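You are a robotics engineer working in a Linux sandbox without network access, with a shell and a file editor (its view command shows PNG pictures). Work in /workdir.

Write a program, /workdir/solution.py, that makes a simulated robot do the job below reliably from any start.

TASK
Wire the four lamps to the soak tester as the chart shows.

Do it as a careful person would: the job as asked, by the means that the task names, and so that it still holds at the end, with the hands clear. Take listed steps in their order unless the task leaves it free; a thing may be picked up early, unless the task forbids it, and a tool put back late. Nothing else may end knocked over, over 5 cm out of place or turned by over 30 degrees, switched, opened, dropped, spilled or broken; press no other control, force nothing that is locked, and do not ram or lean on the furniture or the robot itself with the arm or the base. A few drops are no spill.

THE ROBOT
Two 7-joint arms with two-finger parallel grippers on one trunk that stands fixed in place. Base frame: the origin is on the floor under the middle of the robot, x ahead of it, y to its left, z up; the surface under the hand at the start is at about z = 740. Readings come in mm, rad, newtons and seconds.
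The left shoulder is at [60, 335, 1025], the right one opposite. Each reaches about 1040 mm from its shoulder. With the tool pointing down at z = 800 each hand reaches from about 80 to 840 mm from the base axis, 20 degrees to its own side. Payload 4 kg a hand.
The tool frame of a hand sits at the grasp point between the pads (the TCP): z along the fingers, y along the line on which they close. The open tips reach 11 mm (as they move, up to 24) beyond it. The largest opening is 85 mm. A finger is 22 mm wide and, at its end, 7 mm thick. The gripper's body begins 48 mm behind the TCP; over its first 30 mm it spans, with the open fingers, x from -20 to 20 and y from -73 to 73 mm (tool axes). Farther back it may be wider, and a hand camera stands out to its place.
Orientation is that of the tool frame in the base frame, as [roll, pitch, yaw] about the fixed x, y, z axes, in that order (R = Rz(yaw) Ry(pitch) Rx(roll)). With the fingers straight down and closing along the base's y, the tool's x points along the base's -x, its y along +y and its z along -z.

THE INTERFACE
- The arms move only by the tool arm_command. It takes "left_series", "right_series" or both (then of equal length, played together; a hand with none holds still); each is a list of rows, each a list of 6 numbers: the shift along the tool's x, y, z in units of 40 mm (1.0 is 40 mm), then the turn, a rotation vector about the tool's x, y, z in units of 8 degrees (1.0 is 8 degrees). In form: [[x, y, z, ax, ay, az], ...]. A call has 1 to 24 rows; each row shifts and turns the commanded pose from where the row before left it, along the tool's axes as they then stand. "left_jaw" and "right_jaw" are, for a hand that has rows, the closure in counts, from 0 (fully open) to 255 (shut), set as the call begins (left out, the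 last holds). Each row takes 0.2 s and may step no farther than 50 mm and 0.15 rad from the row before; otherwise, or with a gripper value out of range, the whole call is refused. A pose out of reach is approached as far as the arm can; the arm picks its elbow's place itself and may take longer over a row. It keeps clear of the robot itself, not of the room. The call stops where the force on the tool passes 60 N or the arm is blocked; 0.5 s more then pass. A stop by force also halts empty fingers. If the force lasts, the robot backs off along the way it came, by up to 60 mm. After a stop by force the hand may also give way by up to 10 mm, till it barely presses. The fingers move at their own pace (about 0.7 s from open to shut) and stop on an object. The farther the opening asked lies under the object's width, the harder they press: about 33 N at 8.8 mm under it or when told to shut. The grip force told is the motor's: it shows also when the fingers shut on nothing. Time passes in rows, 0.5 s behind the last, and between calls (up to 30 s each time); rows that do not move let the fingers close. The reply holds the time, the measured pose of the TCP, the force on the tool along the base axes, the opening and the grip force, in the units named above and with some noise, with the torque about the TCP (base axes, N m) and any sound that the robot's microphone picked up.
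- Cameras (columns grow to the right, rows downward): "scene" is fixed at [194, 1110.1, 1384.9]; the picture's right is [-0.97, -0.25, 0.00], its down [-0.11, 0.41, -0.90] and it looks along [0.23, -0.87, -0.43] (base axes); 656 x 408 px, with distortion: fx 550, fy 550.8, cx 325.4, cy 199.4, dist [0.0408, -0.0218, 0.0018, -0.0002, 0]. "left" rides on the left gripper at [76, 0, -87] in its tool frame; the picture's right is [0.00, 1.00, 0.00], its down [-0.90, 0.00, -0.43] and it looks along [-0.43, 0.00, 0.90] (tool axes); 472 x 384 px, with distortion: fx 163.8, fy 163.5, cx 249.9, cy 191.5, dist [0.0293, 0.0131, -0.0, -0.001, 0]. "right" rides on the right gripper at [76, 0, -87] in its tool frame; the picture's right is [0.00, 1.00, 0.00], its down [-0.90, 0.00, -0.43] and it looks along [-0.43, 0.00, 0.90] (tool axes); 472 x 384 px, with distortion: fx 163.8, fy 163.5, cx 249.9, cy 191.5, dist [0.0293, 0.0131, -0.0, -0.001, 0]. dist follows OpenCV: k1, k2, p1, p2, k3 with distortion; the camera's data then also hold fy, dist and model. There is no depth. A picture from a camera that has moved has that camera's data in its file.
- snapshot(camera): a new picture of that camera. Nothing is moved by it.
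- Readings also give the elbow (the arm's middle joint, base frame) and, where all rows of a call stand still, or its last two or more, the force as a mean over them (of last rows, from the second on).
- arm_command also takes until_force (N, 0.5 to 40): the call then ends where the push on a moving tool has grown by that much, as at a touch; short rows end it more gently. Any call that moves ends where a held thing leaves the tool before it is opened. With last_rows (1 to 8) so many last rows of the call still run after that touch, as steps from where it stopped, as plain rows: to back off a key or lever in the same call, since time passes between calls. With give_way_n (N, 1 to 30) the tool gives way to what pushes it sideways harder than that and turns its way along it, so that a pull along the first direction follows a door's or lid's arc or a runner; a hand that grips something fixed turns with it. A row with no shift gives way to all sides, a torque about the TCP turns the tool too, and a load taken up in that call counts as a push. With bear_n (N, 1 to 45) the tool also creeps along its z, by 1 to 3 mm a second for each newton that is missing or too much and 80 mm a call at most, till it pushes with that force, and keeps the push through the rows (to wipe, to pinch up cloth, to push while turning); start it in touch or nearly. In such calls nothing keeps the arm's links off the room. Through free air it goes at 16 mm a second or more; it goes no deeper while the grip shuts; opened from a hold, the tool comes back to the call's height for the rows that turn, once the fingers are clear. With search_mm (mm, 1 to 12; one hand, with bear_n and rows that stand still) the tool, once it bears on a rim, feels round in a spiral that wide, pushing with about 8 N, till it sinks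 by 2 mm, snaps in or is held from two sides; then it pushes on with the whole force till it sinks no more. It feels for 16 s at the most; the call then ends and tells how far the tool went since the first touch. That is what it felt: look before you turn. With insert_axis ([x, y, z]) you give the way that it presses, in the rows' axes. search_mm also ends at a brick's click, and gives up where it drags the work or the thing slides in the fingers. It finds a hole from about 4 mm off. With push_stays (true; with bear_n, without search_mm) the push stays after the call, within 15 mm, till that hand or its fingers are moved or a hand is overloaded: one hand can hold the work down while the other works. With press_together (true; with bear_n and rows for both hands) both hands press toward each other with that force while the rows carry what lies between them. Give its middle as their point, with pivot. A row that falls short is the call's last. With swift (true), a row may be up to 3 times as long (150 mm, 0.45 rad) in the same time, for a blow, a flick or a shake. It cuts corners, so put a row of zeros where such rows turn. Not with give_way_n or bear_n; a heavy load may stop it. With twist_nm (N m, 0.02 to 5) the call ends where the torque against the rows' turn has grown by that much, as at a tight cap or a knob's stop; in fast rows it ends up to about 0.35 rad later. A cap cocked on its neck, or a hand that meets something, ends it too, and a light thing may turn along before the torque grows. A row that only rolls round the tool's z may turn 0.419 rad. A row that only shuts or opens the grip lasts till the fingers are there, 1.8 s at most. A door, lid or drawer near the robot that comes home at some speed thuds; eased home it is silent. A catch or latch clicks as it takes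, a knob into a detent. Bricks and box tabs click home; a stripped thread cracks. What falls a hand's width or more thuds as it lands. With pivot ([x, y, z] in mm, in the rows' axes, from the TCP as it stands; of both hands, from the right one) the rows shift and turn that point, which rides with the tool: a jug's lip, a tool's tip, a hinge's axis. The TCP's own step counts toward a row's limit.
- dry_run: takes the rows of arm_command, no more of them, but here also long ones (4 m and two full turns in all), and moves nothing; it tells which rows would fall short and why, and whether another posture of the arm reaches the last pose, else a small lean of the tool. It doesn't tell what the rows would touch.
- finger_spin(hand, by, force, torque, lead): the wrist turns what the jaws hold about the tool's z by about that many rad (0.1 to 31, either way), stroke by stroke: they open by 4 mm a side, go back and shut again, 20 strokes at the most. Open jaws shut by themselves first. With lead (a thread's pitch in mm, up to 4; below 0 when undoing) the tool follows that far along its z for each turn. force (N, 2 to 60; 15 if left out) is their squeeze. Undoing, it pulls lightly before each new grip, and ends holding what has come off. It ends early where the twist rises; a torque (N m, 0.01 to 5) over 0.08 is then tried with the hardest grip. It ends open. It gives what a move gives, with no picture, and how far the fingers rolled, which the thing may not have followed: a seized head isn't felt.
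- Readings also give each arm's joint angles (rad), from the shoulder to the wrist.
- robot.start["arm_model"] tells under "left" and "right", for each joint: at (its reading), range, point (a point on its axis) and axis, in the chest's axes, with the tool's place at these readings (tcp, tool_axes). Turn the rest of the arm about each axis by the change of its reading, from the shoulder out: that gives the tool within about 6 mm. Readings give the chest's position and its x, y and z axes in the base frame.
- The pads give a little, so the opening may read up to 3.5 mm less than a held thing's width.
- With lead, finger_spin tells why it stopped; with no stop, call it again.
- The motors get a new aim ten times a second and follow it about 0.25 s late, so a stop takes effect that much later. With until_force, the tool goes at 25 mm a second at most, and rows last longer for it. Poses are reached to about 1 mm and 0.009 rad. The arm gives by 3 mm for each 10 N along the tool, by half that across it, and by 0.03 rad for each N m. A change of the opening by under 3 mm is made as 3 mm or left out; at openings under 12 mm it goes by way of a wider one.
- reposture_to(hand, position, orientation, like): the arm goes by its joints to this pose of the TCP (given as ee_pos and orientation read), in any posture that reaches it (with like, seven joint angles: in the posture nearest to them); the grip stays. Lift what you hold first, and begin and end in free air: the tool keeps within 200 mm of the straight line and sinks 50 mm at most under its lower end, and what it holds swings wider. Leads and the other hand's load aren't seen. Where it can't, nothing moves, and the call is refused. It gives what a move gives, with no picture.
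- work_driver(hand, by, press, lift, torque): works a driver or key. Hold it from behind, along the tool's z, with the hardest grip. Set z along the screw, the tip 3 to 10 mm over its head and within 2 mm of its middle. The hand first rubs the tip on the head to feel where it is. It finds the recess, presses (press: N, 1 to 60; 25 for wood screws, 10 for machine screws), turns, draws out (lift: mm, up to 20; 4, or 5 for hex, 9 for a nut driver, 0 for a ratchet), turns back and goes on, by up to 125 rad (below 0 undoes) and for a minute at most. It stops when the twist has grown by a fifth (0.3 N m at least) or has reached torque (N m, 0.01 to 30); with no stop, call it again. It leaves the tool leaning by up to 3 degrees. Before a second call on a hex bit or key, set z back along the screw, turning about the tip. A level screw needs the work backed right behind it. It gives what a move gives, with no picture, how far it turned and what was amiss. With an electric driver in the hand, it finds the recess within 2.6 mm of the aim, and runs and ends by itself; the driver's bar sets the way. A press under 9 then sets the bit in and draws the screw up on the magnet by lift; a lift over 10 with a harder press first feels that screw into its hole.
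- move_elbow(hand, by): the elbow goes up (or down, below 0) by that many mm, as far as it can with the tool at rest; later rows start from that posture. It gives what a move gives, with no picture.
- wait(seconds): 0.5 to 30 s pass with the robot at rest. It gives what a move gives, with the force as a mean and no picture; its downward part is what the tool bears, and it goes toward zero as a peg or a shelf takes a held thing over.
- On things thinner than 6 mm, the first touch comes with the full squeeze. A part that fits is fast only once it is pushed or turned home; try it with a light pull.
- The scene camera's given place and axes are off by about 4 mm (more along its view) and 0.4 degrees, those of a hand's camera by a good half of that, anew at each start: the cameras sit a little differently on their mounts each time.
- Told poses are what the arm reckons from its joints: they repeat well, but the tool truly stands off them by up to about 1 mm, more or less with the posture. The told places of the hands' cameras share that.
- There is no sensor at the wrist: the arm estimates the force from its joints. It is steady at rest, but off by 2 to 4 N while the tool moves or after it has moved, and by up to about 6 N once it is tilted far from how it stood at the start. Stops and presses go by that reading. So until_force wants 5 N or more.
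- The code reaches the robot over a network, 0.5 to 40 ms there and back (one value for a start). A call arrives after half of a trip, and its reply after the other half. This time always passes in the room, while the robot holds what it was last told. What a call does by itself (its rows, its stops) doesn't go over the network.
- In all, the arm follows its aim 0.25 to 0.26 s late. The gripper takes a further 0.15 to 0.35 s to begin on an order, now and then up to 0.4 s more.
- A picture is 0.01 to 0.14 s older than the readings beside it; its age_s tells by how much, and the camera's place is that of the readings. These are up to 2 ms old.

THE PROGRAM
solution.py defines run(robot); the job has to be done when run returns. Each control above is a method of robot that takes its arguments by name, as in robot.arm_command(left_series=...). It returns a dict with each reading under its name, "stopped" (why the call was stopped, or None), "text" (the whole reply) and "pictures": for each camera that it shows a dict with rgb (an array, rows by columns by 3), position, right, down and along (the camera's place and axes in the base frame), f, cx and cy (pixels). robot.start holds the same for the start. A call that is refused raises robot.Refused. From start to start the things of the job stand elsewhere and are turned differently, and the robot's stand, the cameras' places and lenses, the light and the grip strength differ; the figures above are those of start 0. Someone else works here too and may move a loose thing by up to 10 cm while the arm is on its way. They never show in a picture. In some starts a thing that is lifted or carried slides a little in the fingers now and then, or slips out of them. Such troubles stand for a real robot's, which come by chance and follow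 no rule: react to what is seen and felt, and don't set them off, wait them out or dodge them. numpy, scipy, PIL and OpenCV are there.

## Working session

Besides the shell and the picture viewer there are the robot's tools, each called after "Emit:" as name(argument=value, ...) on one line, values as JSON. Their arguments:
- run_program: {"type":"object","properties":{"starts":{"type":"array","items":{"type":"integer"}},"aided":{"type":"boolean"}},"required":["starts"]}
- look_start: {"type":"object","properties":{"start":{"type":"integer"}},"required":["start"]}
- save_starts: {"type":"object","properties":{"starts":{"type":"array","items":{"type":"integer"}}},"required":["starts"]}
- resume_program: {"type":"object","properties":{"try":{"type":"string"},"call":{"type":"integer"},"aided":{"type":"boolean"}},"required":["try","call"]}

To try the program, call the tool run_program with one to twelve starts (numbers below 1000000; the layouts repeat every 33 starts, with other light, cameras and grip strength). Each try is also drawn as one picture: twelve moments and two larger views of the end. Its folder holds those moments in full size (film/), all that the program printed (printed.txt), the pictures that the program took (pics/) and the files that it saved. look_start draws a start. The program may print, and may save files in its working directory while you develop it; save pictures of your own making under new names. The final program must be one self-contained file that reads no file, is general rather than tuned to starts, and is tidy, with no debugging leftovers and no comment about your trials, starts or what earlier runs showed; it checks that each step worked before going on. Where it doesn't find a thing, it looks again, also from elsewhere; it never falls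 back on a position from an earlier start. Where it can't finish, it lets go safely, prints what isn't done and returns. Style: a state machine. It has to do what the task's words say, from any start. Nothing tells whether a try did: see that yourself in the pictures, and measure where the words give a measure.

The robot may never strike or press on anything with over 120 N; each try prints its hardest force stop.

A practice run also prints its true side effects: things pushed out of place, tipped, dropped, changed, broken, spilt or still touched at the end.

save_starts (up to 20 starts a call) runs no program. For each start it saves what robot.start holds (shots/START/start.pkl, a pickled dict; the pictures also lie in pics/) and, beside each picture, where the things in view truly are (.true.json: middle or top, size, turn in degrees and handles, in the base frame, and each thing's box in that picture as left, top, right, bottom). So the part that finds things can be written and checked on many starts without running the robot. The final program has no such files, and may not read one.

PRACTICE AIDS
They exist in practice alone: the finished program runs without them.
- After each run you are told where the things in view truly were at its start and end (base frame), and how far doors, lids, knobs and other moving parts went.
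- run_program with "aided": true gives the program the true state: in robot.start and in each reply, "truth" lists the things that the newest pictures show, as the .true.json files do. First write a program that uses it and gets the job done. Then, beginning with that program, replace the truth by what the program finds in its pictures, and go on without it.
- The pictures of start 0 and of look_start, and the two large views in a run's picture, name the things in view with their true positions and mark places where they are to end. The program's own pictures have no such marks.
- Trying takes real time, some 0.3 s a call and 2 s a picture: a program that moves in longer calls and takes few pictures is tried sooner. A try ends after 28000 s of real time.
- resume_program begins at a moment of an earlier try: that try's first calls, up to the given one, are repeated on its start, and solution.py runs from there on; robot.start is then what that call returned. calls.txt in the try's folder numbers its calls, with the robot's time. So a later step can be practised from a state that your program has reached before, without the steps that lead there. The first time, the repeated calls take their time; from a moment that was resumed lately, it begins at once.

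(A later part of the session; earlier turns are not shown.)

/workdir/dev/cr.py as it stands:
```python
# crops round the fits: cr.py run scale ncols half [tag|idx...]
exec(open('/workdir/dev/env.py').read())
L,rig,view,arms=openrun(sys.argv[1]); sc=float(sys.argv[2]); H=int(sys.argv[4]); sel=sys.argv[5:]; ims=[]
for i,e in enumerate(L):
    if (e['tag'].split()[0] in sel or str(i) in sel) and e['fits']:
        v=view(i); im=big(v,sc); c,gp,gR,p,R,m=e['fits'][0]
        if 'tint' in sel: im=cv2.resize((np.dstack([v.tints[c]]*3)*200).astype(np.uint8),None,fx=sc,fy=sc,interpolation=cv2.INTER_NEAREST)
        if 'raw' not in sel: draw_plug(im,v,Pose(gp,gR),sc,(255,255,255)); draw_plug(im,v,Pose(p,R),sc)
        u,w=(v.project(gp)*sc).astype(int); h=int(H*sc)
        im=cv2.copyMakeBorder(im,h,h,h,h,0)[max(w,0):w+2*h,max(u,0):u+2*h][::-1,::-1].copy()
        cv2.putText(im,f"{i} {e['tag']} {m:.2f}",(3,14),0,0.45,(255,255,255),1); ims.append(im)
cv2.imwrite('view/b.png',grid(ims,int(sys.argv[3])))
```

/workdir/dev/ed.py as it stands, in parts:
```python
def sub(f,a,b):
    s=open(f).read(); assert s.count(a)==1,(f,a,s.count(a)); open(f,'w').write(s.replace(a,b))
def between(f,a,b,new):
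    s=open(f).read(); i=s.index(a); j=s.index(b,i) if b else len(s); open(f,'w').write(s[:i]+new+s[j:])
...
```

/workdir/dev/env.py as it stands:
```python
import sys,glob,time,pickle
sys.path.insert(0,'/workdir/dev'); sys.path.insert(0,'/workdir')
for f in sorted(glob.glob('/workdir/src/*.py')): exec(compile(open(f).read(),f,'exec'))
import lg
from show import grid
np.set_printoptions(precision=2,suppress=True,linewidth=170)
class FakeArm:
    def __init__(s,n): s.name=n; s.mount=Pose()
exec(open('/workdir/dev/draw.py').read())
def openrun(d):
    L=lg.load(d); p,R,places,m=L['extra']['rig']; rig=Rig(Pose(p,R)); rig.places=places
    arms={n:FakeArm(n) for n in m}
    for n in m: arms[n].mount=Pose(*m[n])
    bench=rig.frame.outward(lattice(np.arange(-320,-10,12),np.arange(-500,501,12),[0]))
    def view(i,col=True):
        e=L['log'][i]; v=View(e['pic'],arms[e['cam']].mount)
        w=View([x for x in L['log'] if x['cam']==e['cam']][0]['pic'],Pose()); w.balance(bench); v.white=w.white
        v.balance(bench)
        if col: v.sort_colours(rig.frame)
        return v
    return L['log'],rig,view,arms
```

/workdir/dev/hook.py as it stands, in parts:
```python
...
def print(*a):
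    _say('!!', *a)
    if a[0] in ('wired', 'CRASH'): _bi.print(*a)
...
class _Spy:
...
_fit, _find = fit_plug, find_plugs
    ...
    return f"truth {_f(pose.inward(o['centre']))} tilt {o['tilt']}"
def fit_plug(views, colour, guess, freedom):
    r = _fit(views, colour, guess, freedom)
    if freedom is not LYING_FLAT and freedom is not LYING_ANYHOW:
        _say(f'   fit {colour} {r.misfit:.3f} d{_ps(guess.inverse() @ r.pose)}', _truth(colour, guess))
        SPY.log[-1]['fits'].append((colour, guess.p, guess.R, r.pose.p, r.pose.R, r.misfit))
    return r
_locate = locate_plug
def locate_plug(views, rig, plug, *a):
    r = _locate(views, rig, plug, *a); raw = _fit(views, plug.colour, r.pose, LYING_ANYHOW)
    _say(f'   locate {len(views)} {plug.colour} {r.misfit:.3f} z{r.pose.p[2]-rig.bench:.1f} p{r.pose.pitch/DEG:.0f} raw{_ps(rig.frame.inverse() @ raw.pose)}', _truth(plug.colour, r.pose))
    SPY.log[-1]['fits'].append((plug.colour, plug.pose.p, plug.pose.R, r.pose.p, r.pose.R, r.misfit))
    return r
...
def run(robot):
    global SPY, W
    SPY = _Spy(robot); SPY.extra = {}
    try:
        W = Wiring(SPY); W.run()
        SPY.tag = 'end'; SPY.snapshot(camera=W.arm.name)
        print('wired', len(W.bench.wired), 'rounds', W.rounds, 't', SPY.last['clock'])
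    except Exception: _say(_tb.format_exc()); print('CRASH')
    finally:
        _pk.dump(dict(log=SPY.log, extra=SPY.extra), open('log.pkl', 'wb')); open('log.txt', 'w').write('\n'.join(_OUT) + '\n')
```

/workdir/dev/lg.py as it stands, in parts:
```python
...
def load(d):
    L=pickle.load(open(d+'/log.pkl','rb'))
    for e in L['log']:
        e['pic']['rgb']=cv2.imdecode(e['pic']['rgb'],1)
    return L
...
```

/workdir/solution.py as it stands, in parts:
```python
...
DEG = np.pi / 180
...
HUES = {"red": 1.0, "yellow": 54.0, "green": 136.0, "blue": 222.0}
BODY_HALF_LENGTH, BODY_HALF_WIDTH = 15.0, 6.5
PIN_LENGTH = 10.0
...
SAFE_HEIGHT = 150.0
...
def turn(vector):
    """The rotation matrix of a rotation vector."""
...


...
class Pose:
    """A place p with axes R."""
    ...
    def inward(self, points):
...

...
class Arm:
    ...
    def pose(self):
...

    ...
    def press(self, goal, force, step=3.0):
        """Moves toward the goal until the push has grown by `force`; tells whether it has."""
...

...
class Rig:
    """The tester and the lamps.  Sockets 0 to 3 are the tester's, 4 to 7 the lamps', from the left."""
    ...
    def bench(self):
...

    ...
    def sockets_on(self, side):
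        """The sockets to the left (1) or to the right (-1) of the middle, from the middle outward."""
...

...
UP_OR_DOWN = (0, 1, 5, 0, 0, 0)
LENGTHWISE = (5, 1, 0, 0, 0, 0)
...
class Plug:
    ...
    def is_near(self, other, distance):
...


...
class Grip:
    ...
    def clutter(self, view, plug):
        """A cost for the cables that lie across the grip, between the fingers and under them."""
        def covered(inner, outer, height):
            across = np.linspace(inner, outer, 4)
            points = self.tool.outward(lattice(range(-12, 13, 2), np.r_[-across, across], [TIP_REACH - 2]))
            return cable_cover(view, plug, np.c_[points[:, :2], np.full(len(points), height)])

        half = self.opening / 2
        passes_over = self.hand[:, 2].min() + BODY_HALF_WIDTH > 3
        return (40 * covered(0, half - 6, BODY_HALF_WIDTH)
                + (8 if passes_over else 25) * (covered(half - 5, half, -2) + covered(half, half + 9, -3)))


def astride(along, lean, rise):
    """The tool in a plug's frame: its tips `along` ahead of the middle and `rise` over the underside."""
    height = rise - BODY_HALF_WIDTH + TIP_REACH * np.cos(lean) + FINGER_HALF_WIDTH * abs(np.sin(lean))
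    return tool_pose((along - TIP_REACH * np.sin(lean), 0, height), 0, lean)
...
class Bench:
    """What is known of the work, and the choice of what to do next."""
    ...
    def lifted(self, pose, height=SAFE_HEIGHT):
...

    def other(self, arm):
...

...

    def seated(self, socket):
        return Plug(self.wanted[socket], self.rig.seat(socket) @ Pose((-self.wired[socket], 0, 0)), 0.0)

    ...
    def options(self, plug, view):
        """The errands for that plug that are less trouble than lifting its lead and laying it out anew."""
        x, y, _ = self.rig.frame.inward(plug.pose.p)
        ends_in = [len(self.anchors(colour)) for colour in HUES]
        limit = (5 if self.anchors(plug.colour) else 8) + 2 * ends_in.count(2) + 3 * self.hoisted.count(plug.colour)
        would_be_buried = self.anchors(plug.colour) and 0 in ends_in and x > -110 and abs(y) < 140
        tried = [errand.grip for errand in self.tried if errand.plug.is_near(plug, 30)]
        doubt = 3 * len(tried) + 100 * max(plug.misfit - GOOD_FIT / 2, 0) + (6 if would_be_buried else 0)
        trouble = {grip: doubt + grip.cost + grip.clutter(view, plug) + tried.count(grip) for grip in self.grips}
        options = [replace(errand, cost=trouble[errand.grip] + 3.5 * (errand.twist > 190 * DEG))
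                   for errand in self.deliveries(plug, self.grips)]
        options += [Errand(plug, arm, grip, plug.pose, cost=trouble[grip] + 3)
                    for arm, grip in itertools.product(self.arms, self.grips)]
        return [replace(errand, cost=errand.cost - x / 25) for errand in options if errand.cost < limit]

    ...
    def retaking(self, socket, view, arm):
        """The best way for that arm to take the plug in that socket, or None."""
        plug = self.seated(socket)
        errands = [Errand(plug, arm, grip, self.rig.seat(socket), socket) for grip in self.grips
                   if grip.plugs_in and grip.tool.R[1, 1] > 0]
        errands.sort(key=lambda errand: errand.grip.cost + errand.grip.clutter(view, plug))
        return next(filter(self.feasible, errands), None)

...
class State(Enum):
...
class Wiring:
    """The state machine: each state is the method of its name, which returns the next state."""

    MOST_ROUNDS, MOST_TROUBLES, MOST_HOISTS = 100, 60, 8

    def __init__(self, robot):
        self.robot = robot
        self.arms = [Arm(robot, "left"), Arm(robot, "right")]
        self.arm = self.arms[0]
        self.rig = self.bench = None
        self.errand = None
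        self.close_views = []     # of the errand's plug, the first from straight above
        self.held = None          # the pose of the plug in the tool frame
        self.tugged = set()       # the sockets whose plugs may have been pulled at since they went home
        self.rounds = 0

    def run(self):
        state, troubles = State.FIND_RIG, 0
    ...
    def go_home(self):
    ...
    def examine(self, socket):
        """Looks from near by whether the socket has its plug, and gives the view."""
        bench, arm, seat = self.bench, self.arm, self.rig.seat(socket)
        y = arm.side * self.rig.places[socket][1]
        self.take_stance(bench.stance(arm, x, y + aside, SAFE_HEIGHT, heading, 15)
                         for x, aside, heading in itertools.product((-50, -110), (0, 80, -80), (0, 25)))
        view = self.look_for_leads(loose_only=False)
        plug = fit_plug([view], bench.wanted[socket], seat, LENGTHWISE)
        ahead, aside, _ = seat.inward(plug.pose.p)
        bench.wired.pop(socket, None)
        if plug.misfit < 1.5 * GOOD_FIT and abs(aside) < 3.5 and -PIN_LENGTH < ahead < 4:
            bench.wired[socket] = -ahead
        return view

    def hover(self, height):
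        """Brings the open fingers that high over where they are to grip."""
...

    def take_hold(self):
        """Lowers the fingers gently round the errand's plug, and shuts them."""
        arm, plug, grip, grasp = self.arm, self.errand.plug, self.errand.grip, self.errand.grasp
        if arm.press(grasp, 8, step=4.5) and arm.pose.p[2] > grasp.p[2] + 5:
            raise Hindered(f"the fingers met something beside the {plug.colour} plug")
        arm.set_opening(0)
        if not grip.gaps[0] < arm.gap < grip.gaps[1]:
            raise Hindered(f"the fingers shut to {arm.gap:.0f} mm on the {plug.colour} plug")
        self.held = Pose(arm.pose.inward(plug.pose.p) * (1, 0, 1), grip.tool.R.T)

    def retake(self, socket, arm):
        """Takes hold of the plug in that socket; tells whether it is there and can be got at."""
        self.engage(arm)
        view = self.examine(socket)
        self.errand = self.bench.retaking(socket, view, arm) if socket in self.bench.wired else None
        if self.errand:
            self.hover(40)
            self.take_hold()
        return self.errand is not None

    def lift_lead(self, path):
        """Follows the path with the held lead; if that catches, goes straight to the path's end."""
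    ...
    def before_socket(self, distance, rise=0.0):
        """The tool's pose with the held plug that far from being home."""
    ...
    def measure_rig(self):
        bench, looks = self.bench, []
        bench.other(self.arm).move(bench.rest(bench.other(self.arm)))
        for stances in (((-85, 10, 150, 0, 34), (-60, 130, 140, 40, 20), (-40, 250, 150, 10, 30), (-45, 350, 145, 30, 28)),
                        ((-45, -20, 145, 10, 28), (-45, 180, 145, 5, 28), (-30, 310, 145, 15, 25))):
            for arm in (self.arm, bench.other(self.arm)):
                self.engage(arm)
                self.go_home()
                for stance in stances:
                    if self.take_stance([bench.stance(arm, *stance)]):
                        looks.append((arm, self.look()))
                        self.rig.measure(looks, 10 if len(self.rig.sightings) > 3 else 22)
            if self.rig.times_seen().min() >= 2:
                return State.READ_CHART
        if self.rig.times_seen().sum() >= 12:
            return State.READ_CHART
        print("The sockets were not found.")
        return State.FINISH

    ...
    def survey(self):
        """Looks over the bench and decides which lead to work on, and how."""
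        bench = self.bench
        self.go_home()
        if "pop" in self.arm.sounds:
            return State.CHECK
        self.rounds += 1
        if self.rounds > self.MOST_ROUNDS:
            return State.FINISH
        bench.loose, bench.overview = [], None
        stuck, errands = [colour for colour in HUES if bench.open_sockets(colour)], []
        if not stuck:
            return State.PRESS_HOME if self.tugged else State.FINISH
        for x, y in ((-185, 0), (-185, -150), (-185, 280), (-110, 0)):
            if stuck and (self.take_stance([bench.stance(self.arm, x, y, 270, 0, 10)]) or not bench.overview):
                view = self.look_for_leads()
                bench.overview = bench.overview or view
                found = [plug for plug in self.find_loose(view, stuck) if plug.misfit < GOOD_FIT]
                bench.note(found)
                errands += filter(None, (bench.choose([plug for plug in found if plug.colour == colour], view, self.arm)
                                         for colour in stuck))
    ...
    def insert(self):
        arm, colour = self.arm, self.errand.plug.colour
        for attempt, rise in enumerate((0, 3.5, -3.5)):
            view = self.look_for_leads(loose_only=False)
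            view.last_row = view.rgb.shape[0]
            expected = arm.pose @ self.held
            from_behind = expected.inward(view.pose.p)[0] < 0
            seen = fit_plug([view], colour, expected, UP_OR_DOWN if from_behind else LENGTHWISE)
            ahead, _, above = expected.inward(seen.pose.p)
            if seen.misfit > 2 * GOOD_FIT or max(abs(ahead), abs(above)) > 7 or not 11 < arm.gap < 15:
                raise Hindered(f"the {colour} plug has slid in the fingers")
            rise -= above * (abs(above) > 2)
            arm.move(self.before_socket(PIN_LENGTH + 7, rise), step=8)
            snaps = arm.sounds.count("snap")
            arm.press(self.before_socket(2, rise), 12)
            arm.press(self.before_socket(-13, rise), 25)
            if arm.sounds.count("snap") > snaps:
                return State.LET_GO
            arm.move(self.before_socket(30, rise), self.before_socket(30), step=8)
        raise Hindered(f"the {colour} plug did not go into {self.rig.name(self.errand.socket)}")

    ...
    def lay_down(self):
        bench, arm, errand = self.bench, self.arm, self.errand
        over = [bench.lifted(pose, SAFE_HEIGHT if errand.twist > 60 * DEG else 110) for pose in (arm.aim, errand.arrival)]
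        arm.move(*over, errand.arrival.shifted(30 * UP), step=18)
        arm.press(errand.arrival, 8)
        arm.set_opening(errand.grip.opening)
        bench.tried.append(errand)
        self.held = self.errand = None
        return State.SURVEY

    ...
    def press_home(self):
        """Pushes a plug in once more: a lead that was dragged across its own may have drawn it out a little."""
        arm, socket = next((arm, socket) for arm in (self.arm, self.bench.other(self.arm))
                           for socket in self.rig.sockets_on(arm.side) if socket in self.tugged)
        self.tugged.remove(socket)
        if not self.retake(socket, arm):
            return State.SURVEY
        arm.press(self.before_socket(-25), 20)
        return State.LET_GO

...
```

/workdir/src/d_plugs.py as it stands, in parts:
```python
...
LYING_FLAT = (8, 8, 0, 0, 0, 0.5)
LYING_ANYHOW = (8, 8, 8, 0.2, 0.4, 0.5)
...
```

```bash
cd /workdir && python dev/sm.py runs/021_start* 
```

```text
== runs/021_start16

b>1 L0 (-90,-38,59) #38/p12 :snap
y>2 R0 (-120,108,-122) #63/p18 :snap
g>3 L3 (-282,-118,135) #89/p24 :snap
r>0 R0 (-298,47,-64) #115/p30 :snap
b>4 L0 (-125,9,28) #140/p36 :snap
DRAW_OUT red p43 DRA:pop :snap
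DRAW_OUT yellow p51 DRA:pop :snap
DRAW_OUT green p59 DRA:pop :snap
DRAW_OUT yellow p67 DRA:pop :snap
r>6 R0 (-185,-58,-113) #295/p74 :snap
DRAW_OUT green p81 DRA:pop :snap
g>5 L0 (-173,279,20) #352/p88 :snap
y>7 R9 (-244,365,135) #378/p94 :snap !! wired 8 rounds 21 t 751.7
== runs/021_start19

b>1 L0 (-58,-120,56) #37/p12 :snap
DRAW_OUT blue p19 DRA:pop :snap
g>3 L0 (-101,-1,84) #88/p26 :snap
y>2 R0 (-122,86,-98) #116/p33 :snap
r>0 R0 (-247,121,-115) #140/p40 :snap !! INSPECT: there is no way to take
DRAW_OUT green p51 DRA:pop :snap
b>4 L9 (-202,-165,-70) #205/p58 :snap
g>5 L0 (-219,200,117) #229/p64 :snap
y>7 R0 (-280,46,-141) #255/p70 :snap
r>6 R0 (-294,143,-112) #278/p76 :snap !! wired 8 rounds 19 t 582.7
== runs/021_start23

b>1 L3 (-88,-125,109) #37/p12 :snap
DRAW_OUT blue p19 DRA:pop T[1.5 -0.4 0.4]96 T[1.1 -0.8 1.5]96 T[0.5 -0.6 1.0]96 !! INSERT: did not go into port B
y>2 R0 (-116,135,-120) #102/p27 :snap
DRAW_OUT yellow p34 DRA:pop :snap
r>0 R0 (-141,-2,-78) #157/p41 :snap
DRAW_OUT red p48 DRA:pop :snap
b>1 L0 (-216,350,119) #213/p55 :snap
g>3 L0 (-304,-15,95) #236/p61 :snap
DRAW_OUT green p68 DRA:pop :snap
DRAW_OUT blue p76 DRA:pop :snap
r>6 R0 (-130,-264,-84) #322/p83 :snap
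g>5 L0 (-137,334,72) #348/p89 :snap
b>4 L0 (-263,295,61) #371/p95 :snap
y>7 R0 (-279,-291,-100) #397/p101 :snap !! wired 8 rounds 22 t 775.8
== runs/021_start25

y>2 L10 (-102,107,-81) #37/p12 T[2.7 0.3 0.2]90 :snap
DRAW_OUT yellow p18 DRA:pop :snap
g>3 R9 (-134,-128,71) #93/p25 :snap
DRAW_OUT green p31 DRA:pop :snap
r>0 R1 (-206,49,-86) #152/p38 :snap
b>N R7 (-216,-20,98)->(-195,90,94) #174/p44
b>1 L0 (-197,92,97) #192/p48 :snap
y>7 R2 (-42,-419,-58) #215/p53 T[0.4 -0.8 0.1]96 T[-0.4 -0.8 -0.0]97 T[-3.3 -0.2 1.4]108 !! INSERT: did not go into lamp 4
y>7 R0 (-85,-345,-25) #246/p60 :snap
b>4 L3 (-191,3,135) #271/p66 :snap
g>N R0 (-201,-355,-84)->(-195,-30,0) #298/p72
g>5 L0 (-170,4,5) #317/p76 !! GRASP: the fingers shut to 18 mm
g>5 L1 (-170,5,6) #330/p80 !! GRASP: the fingers shut to 18 mm
g>5 L0 (-170,7,7) #344/p84 T[0.6 1.3 -2.8]91 :snap
r>6 R0 (-256,44,-84) #369/p90 :snap !! wired 8 rounds 23 t 768.1
== runs/021_start26

b>N R0 (-85,-142,121)->(-165,-30,122) #35/p12
b>1 L0 (-164,-30,122) #53/p16 :snap
y>2 L9 (-127,89,-58) #76/p22 :snap
g>3 L0 (-180,-109,106) #99/p28 :snap
r>0 L9 (-236,60,-113) #122/p34 :snap
b>N R5 (-129,-167,119)->(-195,60,115) #149/p40
b>4 L0 (-190,63,111) #168/p44 !! GRASP: the fingers shut to 18 mm
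b>4 L1 (-190,63,110) #181/p48 !! GRASP: the fingers shut to 18 mm
DRAW_OUT blue p53 DRA:pop :snap
DRAW_OUT yellow p61 DRA:pop :snap
DRAW_OUT red p68 DRA:pop :snap
r>6 L1 (-85,271,74) #295/p78 :snap
y>7 R0 (-147,-331,-97) #321/p84 :snap
b>4 L0 (-194,232,105) #348/p90 :snap
g>5 L0 (-230,-121,96) #371/p96 :snap !! wired 8 rounds 23 t 779.0
== runs/021_start30

y>2 R0 (-93,101,-84) #34/p12 :snap
DRAW_OUT yellow p19 DRA:pop :snap
b>1 L0 (-114,-76,65) #90/p26 :snap
g>3 L0 (-232,-94,112) #112/p32 :snap
r>0 R0 (-260,110,-59) #137/p38 :snap
b>4 L0 (-183,-9,54) #162/p44 :snap
DRAW_OUT red p51 DRA:pop :snap
DRAW_OUT green p59 DRA:pop :snap
g>5 L3 (-122,256,27) #252/p66 T[0.8 -0.3 4.6]81 T[0.6 -0.3 5.2]85 T[1.3 0.2 5.3]84 !! INSERT: did not go into lamp 2
DRAW_OUT red p74 DRA:pop :snap
r>6 R0 (-130,-371,-62) #317/p81 :snap
g>5 R0 (-183,-113,-68) #339/p87 CAR:pop :snap
r>6 R3 (-81,-70,-35) #385/p101 CAR:pop :snap
DRAW_OUT green p116 DRA:pop :snap
g>3 R0 (-204,-138,-45) #461/p123 !! GRASP: the fingers shut to 18 mm
y>7 R9 (-185,324,107) #474/p127 :snap
g>3 R3 (-151,-163,-16) #498/p133 T[3.8 -1.5 -1.1]93 :snap !! wired 8 rounds 25 t 915.1
== runs/021_start8

b>1 R9 (-90,-149,116) #34/p12 :snap
DRAW_OUT blue p19 DRA:pop T[-0.5 -0.4 0.7]95 :snap
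y>2 R0 (-141,-43,-124) #98/p28 :snap
r>0 R0 (-211,67,-66) #123/p35 :snap
g>3 L0 (-228,-68,102) #150/p42 :snap
y>7 R0 (-188,-24,-105) #179/p50 :snap
r>6 R0 (-257,43,-62) #204/p57 :snap
b>4 L0 (-260,434,106) #232/p64 :snap
g>5 L0 (-299,-83,108) #255/p70 :snap !! wired 8 rounds 17 t 544.8
== runs/021_start9

b>1 R9 (-88,-106,97) #34/p12 :snap
y>2 R0 (-109,93,-83) #57/p18 :snap
r>0 R0 (-216,151,-75) #80/p24 :snap
g>3 R9 (-201,-145,70) #102/p30 :snap
b>4 L3 (-222,-69,119) #129/p36 :snap
g>5 L0 (-250,-127,60) #152/p42 T[-0.1 -0.3 -0.0]95 :snap
y>7 R3 (-226,156,-106) #178/p48 T[1.6 0.0 -0.0]95 :snap
r>6 R0 (-287,120,-115) #202/p54 :snap !! wired 8 rounds 16 t 456.4
```

```bash
cd /workdir && cat dev/ed.py; grep -h -B1 "shut to 1[5-9]" runs/0*/log.txt | grep -o "g1[5-9]\.[0-9]" | sort | uniq -c; for r in 021_start25 021_start26 021_start30; do echo $r; grep -B6 "shut to 18" runs/$r/log.txt | grep -E "locate|jaw=255" | cut -c1-170; done; awk 'length>120{print FILENAME": "FNR}' src/*.py
```

```text
def sub(f,a,b):
    s=open(f).read(); assert s.count(a)==1,(f,a,s.count(a)); open(f,'w').write(s.replace(a,b))
def between(f,a,b,new):
    s=open(f).read(); i=s.index(a); j=s.index(b,i) if b else len(s); open(f,'w').write(s[:i]+new+s[j:])
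A,B,C,D,E,F=['/workdir/src/'+n+'.py' for n in 'a_base b_motion c_vision d_plugs e_plan f_main'.split()]
      1 g15.7
      1 g17.6
      2 g17.9
      3 g18.0
      4 g18.5
021_start25
   locate 3 green 0.020 z9.5 p1 raw[-170.2 3.9 9.5][-29.9 1.4 4.4] truth [0.5 -1.5 -0.3] tilt 90
  #320 t558 l 1 t_jaw=255 p[-177.9 3.1 30.1] F[0 -0 2] g17.9 
   locate 3 green 0.021 z10.3 p1 raw[-170.1 4.9 10.3][-29.4 1.2 5.6] truth [0.3 -1.5 -1.1] tilt 90
  #333 t575 l 1 t_jaw=255 p[-181.4 3.9 31.2] F[1 -0 3] g17.9 
021_start26
   locate 3 blue 0.018 z10.1 p0 raw[-189.5 62.7 10.1][-35.7 0.0 110.8] truth [-0.9 0.2 -0.8] tilt 90
  #171 t304 l 1 t_jaw=255 p[-187.1 55.2 31.1] F[2 2 2] g18.0 
   locate 3 blue 0.019 z10.2 p-0 raw[-189.6 62.9 10.2][-34.5 -0.1 109.8] truth [-1.1 0.2 -0.9] tilt 90
  #184 t326 l 1 t_jaw=255 p[-185.4 52.1 31.2] F[-1 3 3] g18.0 
021_start30
   locate 3 green 0.019 z9.9 p1 raw[-204.1 -137.7 9.9][-32.4 0.6 -45.8] truth [1.0 0.9 -0.2] tilt 90
  #464 t722 r 1 t_jaw=255 p[-208.5 -132.1 30.0] F[-1 1 1] g18.5 
src/f_main.py: 188
src/f_main.py: 345
```

```bash
cd /workdir && python dev/cr.py runs/021_start25 4 4 40 74 75 76 80 raw && cp view/b.png view/b1.png && python dev/cr.py runs/021_start26 4 4 40 42 43 44 48 raw && cp view/b.png view/b2.png && python dev/cr.py runs/021_start30 4 4 40 121 122 123 133 raw && cp view/b.png view/b3.png && cat dev/st.py && python dev/st.py view/b1.png view/b2.png view/b3.png; ls view
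```

```text
import cv2,sys,numpy as np
ims=[cv2.imread(f) for f in sys.argv[1:]]; w=max(i.shape[1] for i in ims)
cv2.imwrite('/workdir/view/a.png',np.vstack([cv2.copyMakeBorder(i,0,2,0,w-i.shape[1],0) for i in ims]))
a.png
b.png
b1.png
b2.png
b3.png
c.png
l0.png
l1.png
sc0.png
sc1.png
sc2.png
```

View /workdir/view/a.png

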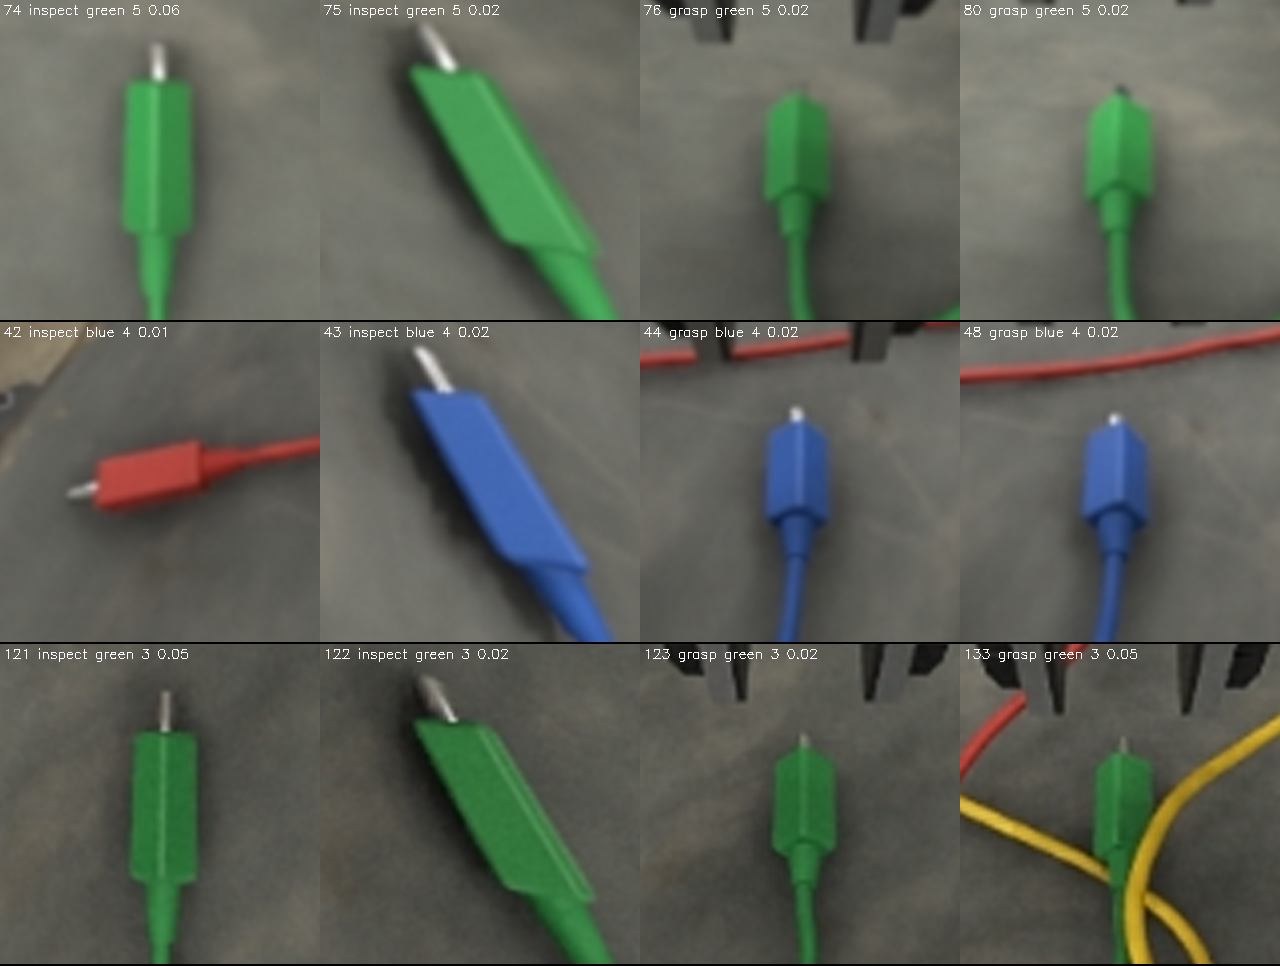

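```bash
cd /workdir && cat > /tmp/e.py <<'EOF'
exec(open('dev/ed.py').read())
sub(D,'''def locate_plug(views''','''def fit_at(view, colour, pose, freedom):
    """The plug that is held or seated at about that pose, with a side or with an edge up."""
    return min((fit_plug([view], colour, pose @ Pose(R=turn((roll, 0, 0))), freedom) for roll in (0, 45 * DEG)),
               key=lambda plug: plug.misfit)


def locate_plug(views''')
sub(F,'plug = fit_plug([view], bench.wanted[socket], seat, LENGTHWISE)','plug = fit_at(view, bench.wanted[socket], seat, LENGTHWISE)')
sub(F,'seen = fit_plug([view], colour, expected, UP_OR_DOWN','seen = fit_at(view, colour, expected, UP_OR_DOWN')
sub(F,'or not 11 < arm.gap < 15:','or arm.gap < self.errand.grip.gaps[0]:')
sub(F,'''    def take_hold(self):
        """Lowers the fingers gently round the errand's plug, and shuts them."""''','''    def take_hold(self, view):
        """Lowers the fingers gently round the errand's plug, which the view shows, and shuts them."""''')
sub(F,'''        if not grip.gaps[0] < arm.gap < grip.gaps[1]:
''','''        # A plug that stands on an edge is wider, but so is one with a cable caught beside it.
        on_edge = grip.plugs_in and abs(arm.gap - BODY_DIAGONAL) < 1.2 and grip.clutter(view, plug) < 2
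        if not (on_edge or grip.gaps[0] < arm.gap < grip.gaps[1]):
''')
sub(A,'BODY_HALF_LENGTH, BODY_HALF_WIDTH = 15.0, 6.5','BODY_HALF_LENGTH, BODY_HALF_WIDTH, BODY_DIAGONAL = 15.0, 6.5, 18.2')
sub(F,'''            self.hover(40)
            self.take_hold()
        return self.errand''','''            self.hover(40)
            self.take_hold(view)
        return self.errand''')
sub(F,'''        self.take_hold()
        return State.CARRY''','''        self.take_hold(self.close_views[0])
        return State.CARRY''')
sub(F,'''        self.take_hold()
        self.lift_lead(path)''','''        self.take_hold(above)
        self.lift_lead(path)''')
sub(F,'if "pop" in self.arm.sounds:','if any("pop" in arm.sounds for arm in self.arms):')
# pressing home, with retries
sub(F,'''        self.rounds = 0

''','''        self.pressed = []         # the sockets at which pressing home was tried
        self.rounds = 0

''')
sub(F,'MOST_ROUNDS, MOST_TROUBLES, MOST_HOISTS = 100, 60, 8','MOST_ROUNDS, MOST_TROUBLES, MOST_HOISTS, MOST_PRESSES = 120, 60, 8, 4')
sub(F,'return State.PRESS_HOME if self.tugged else State.FINISH','return State.PRESS_HOME')
between(F,'''        arm, socket = next((arm, socket) for arm in''','''        arm.press(self.before_socket(-25), 20)''','''        due = [(arm, socket) for arm in (self.arm, self.bench.other(self.arm))
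               for socket in self.rig.sockets_on(arm.side)
               if socket in self.tugged and self.pressed.count(socket) < self.MOST_PRESSES]
        if not due:
            return State.FINISH
        arm, socket = due[0]
        self.pressed.append(socket)
        if not self.retake(socket, arm):
            return State.SURVEY
''')
sub(E,'''        errands.sort(key=lambda errand: errand.grip.cost + errand.grip.clutter(view, plug))
''','''        tried = self.grips_tried(plug)
        errands.sort(key=lambda errand: errand.grip.trouble(view, plug) + 3 * tried.count(errand.grip))
''')
sub(E,'''        tried = [errand.grip for errand in self.tried if errand.plug.is_near(plug, 30)]
''','''        tried = self.grips_tried(plug)
''')
sub(E,'doubt + grip.cost + grip.clutter(view, plug) + tried.count(grip)','doubt + grip.trouble(view, plug) + tried.count(grip)')
sub(E,'''    def seated(self, socket):''','''    def grips_tried(self, plug):
        return [errand.grip for errand in self.tried if errand.plug.is_near(plug, 30)]

    def seated(self, socket):''')
sub(E,'''covered(half, half + 9, -3)))

''','''covered(half, half + 9, -3)))

    def trouble(self, view, plug):
        return self.cost + self.clutter(view, plug)

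''')
sub(F,'''        for stances in (((-85, 10, 150, 0, 34), (-60, 130, 140, 40, 20), (-40, 250, 150, 10, 30), (-45, 350, 145, 30, 28)),
                        ((-45, -20, 145, 10, 28), (-45, 180, 145, 5, 28), (-30, 310, 145, 15, 25))):
''','''        first = (-85, 10, 150, 0, 34), (-60, 130, 140, 40, 20), (-40, 250, 150, 10, 30), (-45, 350, 145, 30, 28)
        further = (-45, -20, 145, 10, 28), (-45, 180, 145, 5, 28), (-30, 310, 145, 15, 25)
        for stances in (first, further):
''')
sub(F,'''        over = [bench.lifted(pose, SAFE_HEIGHT if errand.twist > 60 * DEG else 110) for pose in (arm.aim, errand.arrival)]
''','''        height = SAFE_HEIGHT if errand.twist > 60 * DEG else 110
        over = [bench.lifted(pose, height) for pose in (arm.aim, errand.arrival)]
''')
EOF
python /tmp/e.py && cat > build.sh <<'EOF'
#!/bin/sh
cd /workdir; if [ "$1" = final ]; then cat src/*.py > solution.py; else cat src/*.py dev/hook.py > solution.py; fi
if [ "$1" = quick ]; then sed -i 's/return State.PRESS_HOME/return State.FINISH/' solution.py; fi
if [ "$1" = resume ]; then sed -i '/self.bench.wanted = {socket/{n;s/State.SURVEY/State.CHECK/}' solution.py; fi
python -m pyflakes solution.py 2>/dev/null; python -c "import solution"
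EOF
./build.sh resume; grep -n -A1 "bench.wanted = " solution.py; grep -n -E "^SURVEY" -A2 runs/021_start26/log.txt | sed -n 25,36p | cut -c1-120;  grep -n -E "^SURVEY" -A2 runs/021_start25/log.txt | grep -E "#30[0-9]|#31"  | cut -c1-120; sed -n 155,166p runs/021_start26/calls.txt | cut -c1-100
```

```text
1233:                self.bench.wanted = {socket: colour for colour, sockets in chart.items() for socket in sockets}
1234-                return State.CHECK
262:SURVEY
263-  #156 t274 r 24  p[-273.1 -151.6 194.8] F[1 -1 0] g22.8 
264-  #157 t279 r 21  p[-184.5 -70.0 269.8] F[1 -0 1] g22.8 
--
294:SURVEY
295-  #173 t309 l 18  p[-185.5 70.0 270.9] F[2 2 0] g22.8 
296-  #174 t311 l 3  p[-185.4 -0.6 270.3] F[2 2 1] g22.8 
--
322:SURVEY
323-  #186 t332 l 19  p[-185.4 70.7 270.5] F[2 3 -0] g23.6 
324-  #187 t333 l 3  p[-185.3 0.0 269.4] F[2 1 -2] g23.6 
--
492-  #306 t536 r 9  p[-185.6 -71.2 270.5] F[2 0 -1] g23.2 
493-  #307 t537 r 3  p[-185.4 -0.1 270.1] F[2 -2 2] g23.2 
155 268.9 s arm_command
156 274.2 s arm_command
157 278.9 s arm_command
158 280.0 s arm_command
159 280.0 s snapshot
160 282.9 s arm_command
161 286.1 s arm_command
162 289.4 s arm_command
163 293.0 s arm_command
164 293.0 s snapshot
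165 295.9 s arm_command
166 295.9 s snapshot
```

Emit:
resume_program(try="021_start25", call=306, aided=true)

```text
start 25: the program ran to its end; ended at 536 s after 0 calls; force stops 0; side effects: none; picture: runs/022_start25/film.png
truly, at the start (base frame, mm): red lead middle [436.0, 282.0, 742.0]; red plug middle [421.0, 124.0, 746.0], turned -111.0 degrees; red plug middle [471.0, 128.0, 746.0], turned -163.0 degrees; blue lead middle [521.0, -84.0, 744.0]; blue plug middle [462.0, 60.0, 746.0], turned 101.0 degrees; blue plug middle [510.0, 71.0, 746.0], turned 115.0 degrees; yellow lead middle [527.0, 336.0, 742.0]; yellow plug middle [528.0, 178.0, 746.0], turned -145.0 degrees; yellow plug middle [578.0, 186.0, 746.0], turned -11.0 degrees; green lead middle [466.0, -189.0, 742.0]; green plug middle [495.0, -33.0, 746.0], turned 67.0 degrees; green plug middle [542.0, -50.0, 746.0], turned -49.0 degrees
truly, at the end (base frame, mm): red lead middle [503.0, 258.0, 749.0]; red plug middle [420.0, 124.0, 746.0], turned -134.0 degrees; red plug middle [662.0, 155.0, 782.0], turned 142.0 degrees; blue lead middle [559.0, 254.0, 759.0]; blue plug middle [661.0, 105.0, 783.0], turned 179.0 degrees; blue plug middle [662.0, 410.0, 782.0], turned 11.0 degrees; yellow lead middle [527.0, -97.0, 757.0]; yellow plug middle [662.0, -250.0, 782.0], turned -175.0 degrees; yellow plug middle [662.0, 55.0, 782.0], turned -173.0 degrees; green lead middle [489.0, -22.0, 757.0]; green plug middle [506.0, 83.0, 749.0], turned -86.0 degrees; green plug middle [662.0, 5.0, 782.0], turned 26.0 degrees
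CRASH
```

```bash
cd /workdir && cat runs/022_start25/log.txt | tail -8; ls shots | head -40 | tr '\n' ' '
```

```text
    found = np.concatenate([scores(part) for part in np.array_split(trials, 8)])
                            ~~~~~~^^^^^^
  File "solution.py", line 398, in scores
    return total / len(views)
           ~~~~~~^~~~~~~~~~~~
ZeroDivisionError: division by zero

!! CRASH
0 1 10 11 12 13 14 15 16 17 18 19 2 20 21 22 23 24 25 26 27 28 29 3 30 31 32 4 5 6 7 8 9 
```

```bash
cd /workdir && python - <<'EOF'
exec(open('dev/ed.py').read())
sub('dev/hook.py','''    SPY = _Spy(robot); SPY.extra = {}
''','''    SPY = _Spy(robot); SPY.extra = {}
    if not robot.start.get('pictures'): SPY.start = dict(robot.start, pictures={c: robot.snapshot(camera=c)['pictures'][c] for c in ('scene', 'left', 'right')})
''')
sub('dev/hook.py','''def fit_plug(views, colour, guess, freedom):
    r = _fit(views, colour, guess, freedom)
    if freedom is not LYING_FLAT and freedom is not LYING_ANYHOW:''','''_fit_at = fit_at
def fit_at(view, colour, guess, freedom):
    r = _fit_at(view, colour, guess, freedom)
    if True:''')
EOF
./build.sh resume
```

```text
(no output)
```

Emit:
resume_program(try="021_start25", call=306, aided=true)

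```text
start 25: the program ran to its end; ended at 604 s after 49 calls; force stops 0; side effects: none; picture: runs/023_start25/film.png
truly, at the start (base frame, mm): red lead middle [436.0, 282.0, 742.0]; red plug middle [421.0, 124.0, 746.0], turned -111.0 degrees; red plug middle [471.0, 128.0, 746.0], turned -163.0 degrees; blue lead middle [521.0, -84.0, 744.0]; blue plug middle [462.0, 60.0, 746.0], turned 101.0 degrees; blue plug middle [510.0, 71.0, 746.0], turned 115.0 degrees; yellow lead middle [527.0, 336.0, 742.0]; yellow plug middle [528.0, 178.0, 746.0], turned -145.0 degrees; yellow plug middle [578.0, 186.0, 746.0], turned -11.0 degrees; green lead middle [466.0, -189.0, 742.0]; green plug middle [495.0, -33.0, 746.0], turned 67.0 degrees; green plug middle [542.0, -50.0, 746.0], turned -49.0 degrees
truly, at the end (base frame, mm): red lead middle [503.0, 258.0, 749.0]; red plug middle [420.0, 124.0, 746.0], turned -134.0 degrees; red plug middle [662.0, 155.0, 782.0], turned 142.0 degrees; blue lead middle [559.0, 254.0, 759.0]; blue plug middle [661.0, 105.0, 783.0], turned 179.0 degrees; blue plug middle [662.0, 410.0, 782.0], turned 11.0 degrees; yellow lead middle [527.0, -97.0, 757.0]; yellow plug middle [662.0, -250.0, 782.0], turned -175.0 degrees; yellow plug middle [662.0, 55.0, 782.0], turned -173.0 degrees; green lead middle [489.0, -22.0, 757.0]; green plug middle [506.0, 83.0, 749.0], turned -86.0 degrees; green plug middle [662.0, 5.0, 782.0], turned 26.0 degrees
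wired 0 rounds 0 t 603.7
```

```bash
cd /workdir && grep '!!' runs/023_start25/log.txt; cat > dev/res.py <<'EOF'
# python dev/res.py runs/X : dev build that resumes with that run's rig
import sys,pickle,os,numpy as np
os.system('./build.sh')
p,R,pl,m=pickle.load(open(sys.argv[1]+'/log.pkl','rb'))['extra']['rig']
open('solution.py','a').write(f'''
def _find_rig(self):
    self.rig = Rig(Pose({p.tolist()}, np.array({R.tolist()}))); self.rig.places = np.array({pl.tolist()})
    self.bench = b = Bench(self.rig, self.arms)
    M = { {k:(v[0].tolist(),v[1].tolist()) for k,v in m.items()} }
    for a in self.arms: a.mount = Pose(M[a.name][0], np.array(M[a.name][1]))
    b.wanted = {{0:'red',6:'red',1:'blue',4:'blue',2:'yellow',7:'yellow',3:'green',5:'green'}}
    self.arm = min(self.arms, key=lambda a: abs(self.rig.frame.inward(a.pose.p)[1]))
    self.go_home()
    return State.CHECK
Wiring.find_rig = _find_rig
''')
EOF
sed -i '/resume/d' build.sh; python dev/res.py runs/021_start25
```

```text
!! The chart could not be read.
!! Not done: no lead is wired.
!! wired 0 rounds 0 t 603.7
```

Emit:
resume_program(try="021_start25", call=306, aided=true)

```text
start 25: the program ran to its end; ended at 799 s after 190 calls; force stops 0; side effects: none; picture: runs/024_start25/film.png
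truly, at the start (base frame, mm): red lead middle [436.0, 282.0, 742.0]; red plug middle [421.0, 124.0, 746.0], turned -111.0 degrees; red plug middle [471.0, 128.0, 746.0], turned -163.0 degrees; blue lead middle [521.0, -84.0, 744.0]; blue plug middle [462.0, 60.0, 746.0], turned 101.0 degrees; blue plug middle [510.0, 71.0, 746.0], turned 115.0 degrees; yellow lead middle [527.0, 336.0, 742.0]; yellow plug middle [528.0, 178.0, 746.0], turned -145.0 degrees; yellow plug middle [578.0, 186.0, 746.0], turned -11.0 degrees; green lead middle [466.0, -189.0, 742.0]; green plug middle [495.0, -33.0, 746.0], turned 67.0 degrees; green plug middle [542.0, -50.0, 746.0], turned -49.0 degrees
truly, at the end (base frame, mm): red lead middle [524.0, 27.0, 755.0]; red plug middle [662.0, -125.0, 782.0], turned -166.0 degrees; red plug middle [662.0, 155.0, 782.0], turned 95.0 degrees; blue lead middle [560.0, 255.0, 758.0]; blue plug middle [662.0, 105.0, 782.0], turned -115.0 degrees; blue plug middle [662.0, 410.0, 782.0], turned -77.0 degrees; yellow lead middle [527.0, -96.0, 757.0]; yellow plug middle [662.0, -250.0, 782.0], turned -165.0 degrees; yellow plug middle [662.0, 55.0, 782.0], turned -171.0 degrees; green lead middle [572.0, 138.0, 779.0]; green plug middle [662.0, 285.0, 782.0], turned -90.0 degrees; green plug middle [662.0, 5.0, 782.0], turned -22.0 degrees
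wired 8 rounds 11 t 799.3
```

```bash
cd /workdir && python dev/sm.py runs/024_start25; awk '/^GRASP green/{f=1} f{print} /^SURVEY/{if(f)exit}' runs/024_start25/log.txt | cut -c1-190; grep -A40 "^PRESS_HOME" runs/024_start25/log.txt | grep -E "fit|jaw=255" | cut -c1-120 | head -30
```

```text
== runs/024_start25

g>5 L0 (-170,4,5) #29/p11 T[-3.5 1.2 -4.0]100 T[-7.2 1.1 -4.4]110 !! INSERT: has slid in the fingers
g>5 L0 (-109,3,-4) #57/p18 :snap
r>6 R0 (-256,44,-83) #83/p24 :snap !! wired 8 rounds 11 t 799.3
GRASP green 5 left grip 0 k [-170.0 4.2 10.3][0.0 -0.8 5.1] -> 
  #28 t573 l 9 t_jaw=186 p[-178.2 2.5 90.4] F[1 0 2] g22.7 
  #29 pic 11 left
   locate 3 green 0.020 z9.8 p1 raw[-170.2 4.1 9.8][-29.5 1.5 4.3] truth [0.4 -1.7 -0.7] tilt 90
  #30 t575 l 3  p[-176.9 4.3 52.4] F[-0 1 3] g23.2 
  #31 t576 l 5 force=8 p[-177.3 3.6 30.4] F[0 -0 4] g22.7 
  #32 t577 l 1 t_jaw=255 p[-177.3 3.6 30.4] F[0 0 4] g17.9 
CARRY
  #33 t583 l 24  p[-53.0 204.4 62.8] F[-0 -0 2] g17.9 
  #34 t584 l 1  p[-52.7 205.0 63.4] F[-0 -0 2] g17.9 
INSERT
  #35 pic 12 left
   fit green 0.047 d[-0.0 1.4 0.6][45.0 0.0 0.0] truth [0.7 0.2 -0.9] tilt 92
  #36 t585 l 3  p[-39.0 204.3 62.7] F[-1 -0 2] g17.9 
  #37 t586 l 5 force=12 p[-28.3 203.0 62.1] F[-8 -1 3] g17.9 
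  #38 t588 l 5 force=25 p[-22.2 202.4 62.0] F[-26 0 6] g14.1 
  #39 t590 l 8  p[-52.5 205.1 62.5] F[1 -0 1] g13.6 
  #40 pic 13 left
   fit green 0.024 d[-0.0 1.8 -5.8][0.0 0.0 0.0] truth [-3.5 1.2 -4.0] tilt 100
  #41 t592 l 4  p[-39.5 204.7 71.4] F[-0 -0 2] g13.6 
  #42 t593 l 6 force=12 p[-26.9 204.9 72.0] F[-7 1 3] g13.6 
  #43 t595 l 5 force=25 p[-20.9 205.4 68.1] F[-24 3 4] g12.8 
  #44 t597 l 9  p[-52.6 205.0 62.9] F[1 -0 3] g12.8 
  #45 pic 14 left
   fit green 0.020 d[-0.0 1.6 -10.0][0.0 0.0 0.0] truth [-7.2 1.1 -4.4] tilt 110
!! INSERT: the green plug has slid in the fingers
RECOVER
LAY_DOWN
  #46 t602 l 19  p[-112.9 -0.9 57.4] F[0 -0 2] g12.8 
  #47 t605 l 11 force=8 p[-112.9 -0.8 36.0] F[1 -1 4] g12.8 stopped in row 11 (left hand): the force on the tool changed by as much as was asked; the commanded pose now l
  #48 t606 l 1 t_jaw=186 p[-113.1 -0.8 35.7] F[0 -1 3] g23.2 
SURVEY
   fit yellow 0.021 d[-0.2 -0.2 0.0][0.0 0.0 0.0] truth [1.3 -0.9 0.2] tilt 91
  #103 t689 r 1 t_jaw=255 p[-23.0 -25.6 61.5] F[2 -4 -0] g13.1 
   fit yellow 0.018 d[0.4 -0.1 0.0][0.0 0.0 0.0] truth [1.3 -0.9 0.2] tilt 91
   fit green 0.026 d[0.1 0.1 0.0][0.0 0.0 0.0] truth [1.2 -0.9 0.2] tilt 91
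  #115 t704 r 1 t_jaw=255 p[-22.6 -75.3 62.5] F[-1 -2 -2] g12.8 
   fit green 0.026 d[-0.0 0.0 0.0][0.0 0.0 0.0] truth [1.2 -0.9 0.2] tilt 90
   fit yellow 0.020 d[0.5 0.2 0.0][0.0 0.0 0.0] truth [0.7 -0.6 0.1] tilt 91
  #127 t720 r 1 t_jaw=255 p[-22.7 -330.5 62.7] F[1 -0 1] g13.1 
   fit yellow 0.019 d[0.0 0.0 0.0][0.0 0.0 0.0] truth [0.7 -0.6 0.1] tilt 91
   fit blue 0.040 d[-0.4 -0.0 0.0][0.0 0.0 0.0] truth [0.4 -0.9 1.2] tilt 88
  #142 t743 l 1 t_jaw=255 p[-23.7 23.9 62.9] F[0 -4 2] g13.1 
   fit blue 0.038 d[-0.4 0.3 0.0][0.0 0.0 0.0] truth [1.4 -0.9 0.2] tilt 89
   fit red 0.021 d[1.1 0.5 0.0][0.0 0.0 0.0] truth [1.5 -0.9 0.2] tilt 90
  #154 t758 l 1 t_jaw=255 p[-21.7 73.6 63.6] F[1 -1 3] g12.8 
   fit red 0.023 d[0.5 0.1 0.0][0.0 0.0 0.0] truth [1.5 -0.9 0.2] tilt 90
   fit green 0.038 d[0.1 -0.3 0.0][0.0 0.0 0.0] truth [1.4 -0.7 -0.0] tilt 91
  #166 t773 l 1 t_jaw=255 p[-22.8 203.3 62.0] F[-0 -2 2] g13.1 
   fit green 0.035 d[0.3 -0.1 0.0][0.0 0.0 0.0] truth [1.4 -0.7 -0.0] tilt 90
   fit blue 0.026 d[1.0 -0.2 0.0][0.0 0.0 0.0] truth [1.6 -0.3 0.1] tilt 90
  #178 t789 l 1 t_jaw=255 p[-21.4 328.2 63.2] F[-1 -2 3] g12.8 
   fit blue 0.027 d[0.8 0.1 0.0][0.0 0.0 0.0] truth [1.6 -0.3 0.1] tilt 90
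```

```bash
cd /workdir && python - <<'EOF'
import glob,re
rows=[]
for f in sorted(glob.glob('runs/0*/log.txt')):
    L=open(f).read().split('\n')
    for i,l in enumerate(L):
        m=re.search(r'locate 3 \w+ (\S+) z(\S+) p(\S+) raw\[\S+ \S+ (\S+)\]\[(\S+) .*truth (\[.*\])',l)
        if m:
            g=[re.search(r' g([\d.]+)',x)[1] for x in L[i+1:i+4] if 'jaw=255' in x]
            rows.append((abs(float(m[5])),float(m[4]),m[3],g[0] if g else '-',m[6]))
rows.sort(reverse=True)
print(len(rows), [sum(r[0]>t for r in rows) for t in (5,10,15,20,25,30)])
for r in rows[:32]: print(r)
EOF
```

```text
287 [278, 57, 38, 34, 25, 15]
(48.0, 3.2, '-0', '-', '[8.9 1.3 -0.3]')
(45.7, 6.2, '6', '-', '[-0.6 -6.9 1.3]')
(37.5, 5.6, '10', '-', '[6.0 -1.8 3.1]')
(36.4, 3.7, '13', '-', '[4.5 -2.0 5.0]')
(36.1, 8.4, '-0', '-', '[4.1 6.8 1.1]')
(35.7, 10.1, '0', '18.0', '[-0.9 0.2 -0.8]')
(34.5, 10.2, '-0', '18.0', '[-1.1 0.2 -0.9]')
(32.6, 11.4, '-14', '0.0', '[-4.2 5.2 -2.9]')
(32.4, 9.9, '1', '18.5', '[1.0 0.9 -0.2]')
(31.8, 14.2, '30', '13.2', '[-2.0 0.7 0.8]')
(31.5, 10.6, '-0', '14.0', '[1.1 0.1 -0.3]')
(30.8, 8.6, '-0', '18.5', '[0.6 -0.7 3.4]')
(30.5, 8.0, '-0', '18.5', '[0.1 -0.2 3.4]')
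(30.4, 9.8, '2', '18.5', '[0.4 0.1 0.1]')
(30.3, 8.4, '-0', '18.0', '[0.4 -0.2 3.4]')
(29.9, 9.5, '1', '17.9', '[0.5 -1.5 -0.3]')
(29.8, 6.8, '-0', '-', '[5.2 -5.4 1.1]')
(29.8, 5.6, '15', '-', '[5.6 -4.1 3.7]')
(29.7, 9.4, '1', '14.5', '[1.0 -0.2 0.5]')
(29.7, 6.0, '10', '-', '[5.6 -2.9 2.6]')
(29.5, 9.8, '1', '17.9', '[0.4 -1.7 -0.7]')
(29.4, 10.3, '1', '17.9', '[0.3 -1.5 -1.1]')
(29.0, 9.8, '1', '13.1', '[0.3 -1.1 -0.7]')
(28.0, 8.2, '-0', '13.2', '[2.5 0.2 2.6]')
(26.7, 2.5, '-0', '-', '[1.4 -3.2 -0.3]')
(24.5, 8.2, '-0', '17.6', '[0.7 0.2 3.1]')
(23.7, 9.9, '1', '13.9', '[0.6 0.3 -0.2]')
(23.3, 10.1, '-1', '13.4', '[-0.2 -0.4 -0.8]')
(22.7, 7.2, '-0', '13.2', '[0.1 0.4 2.7]')
(22.0, 7.7, '-0', '13.2', '[-0.4 -0.2 2.7]')
(21.3, 7.8, '-0', '-', '[0.8 -7.2 1.1]')
(20.7, 9.7, '-3', '3.5', '[-0.6 -0.8 0.3]')
```

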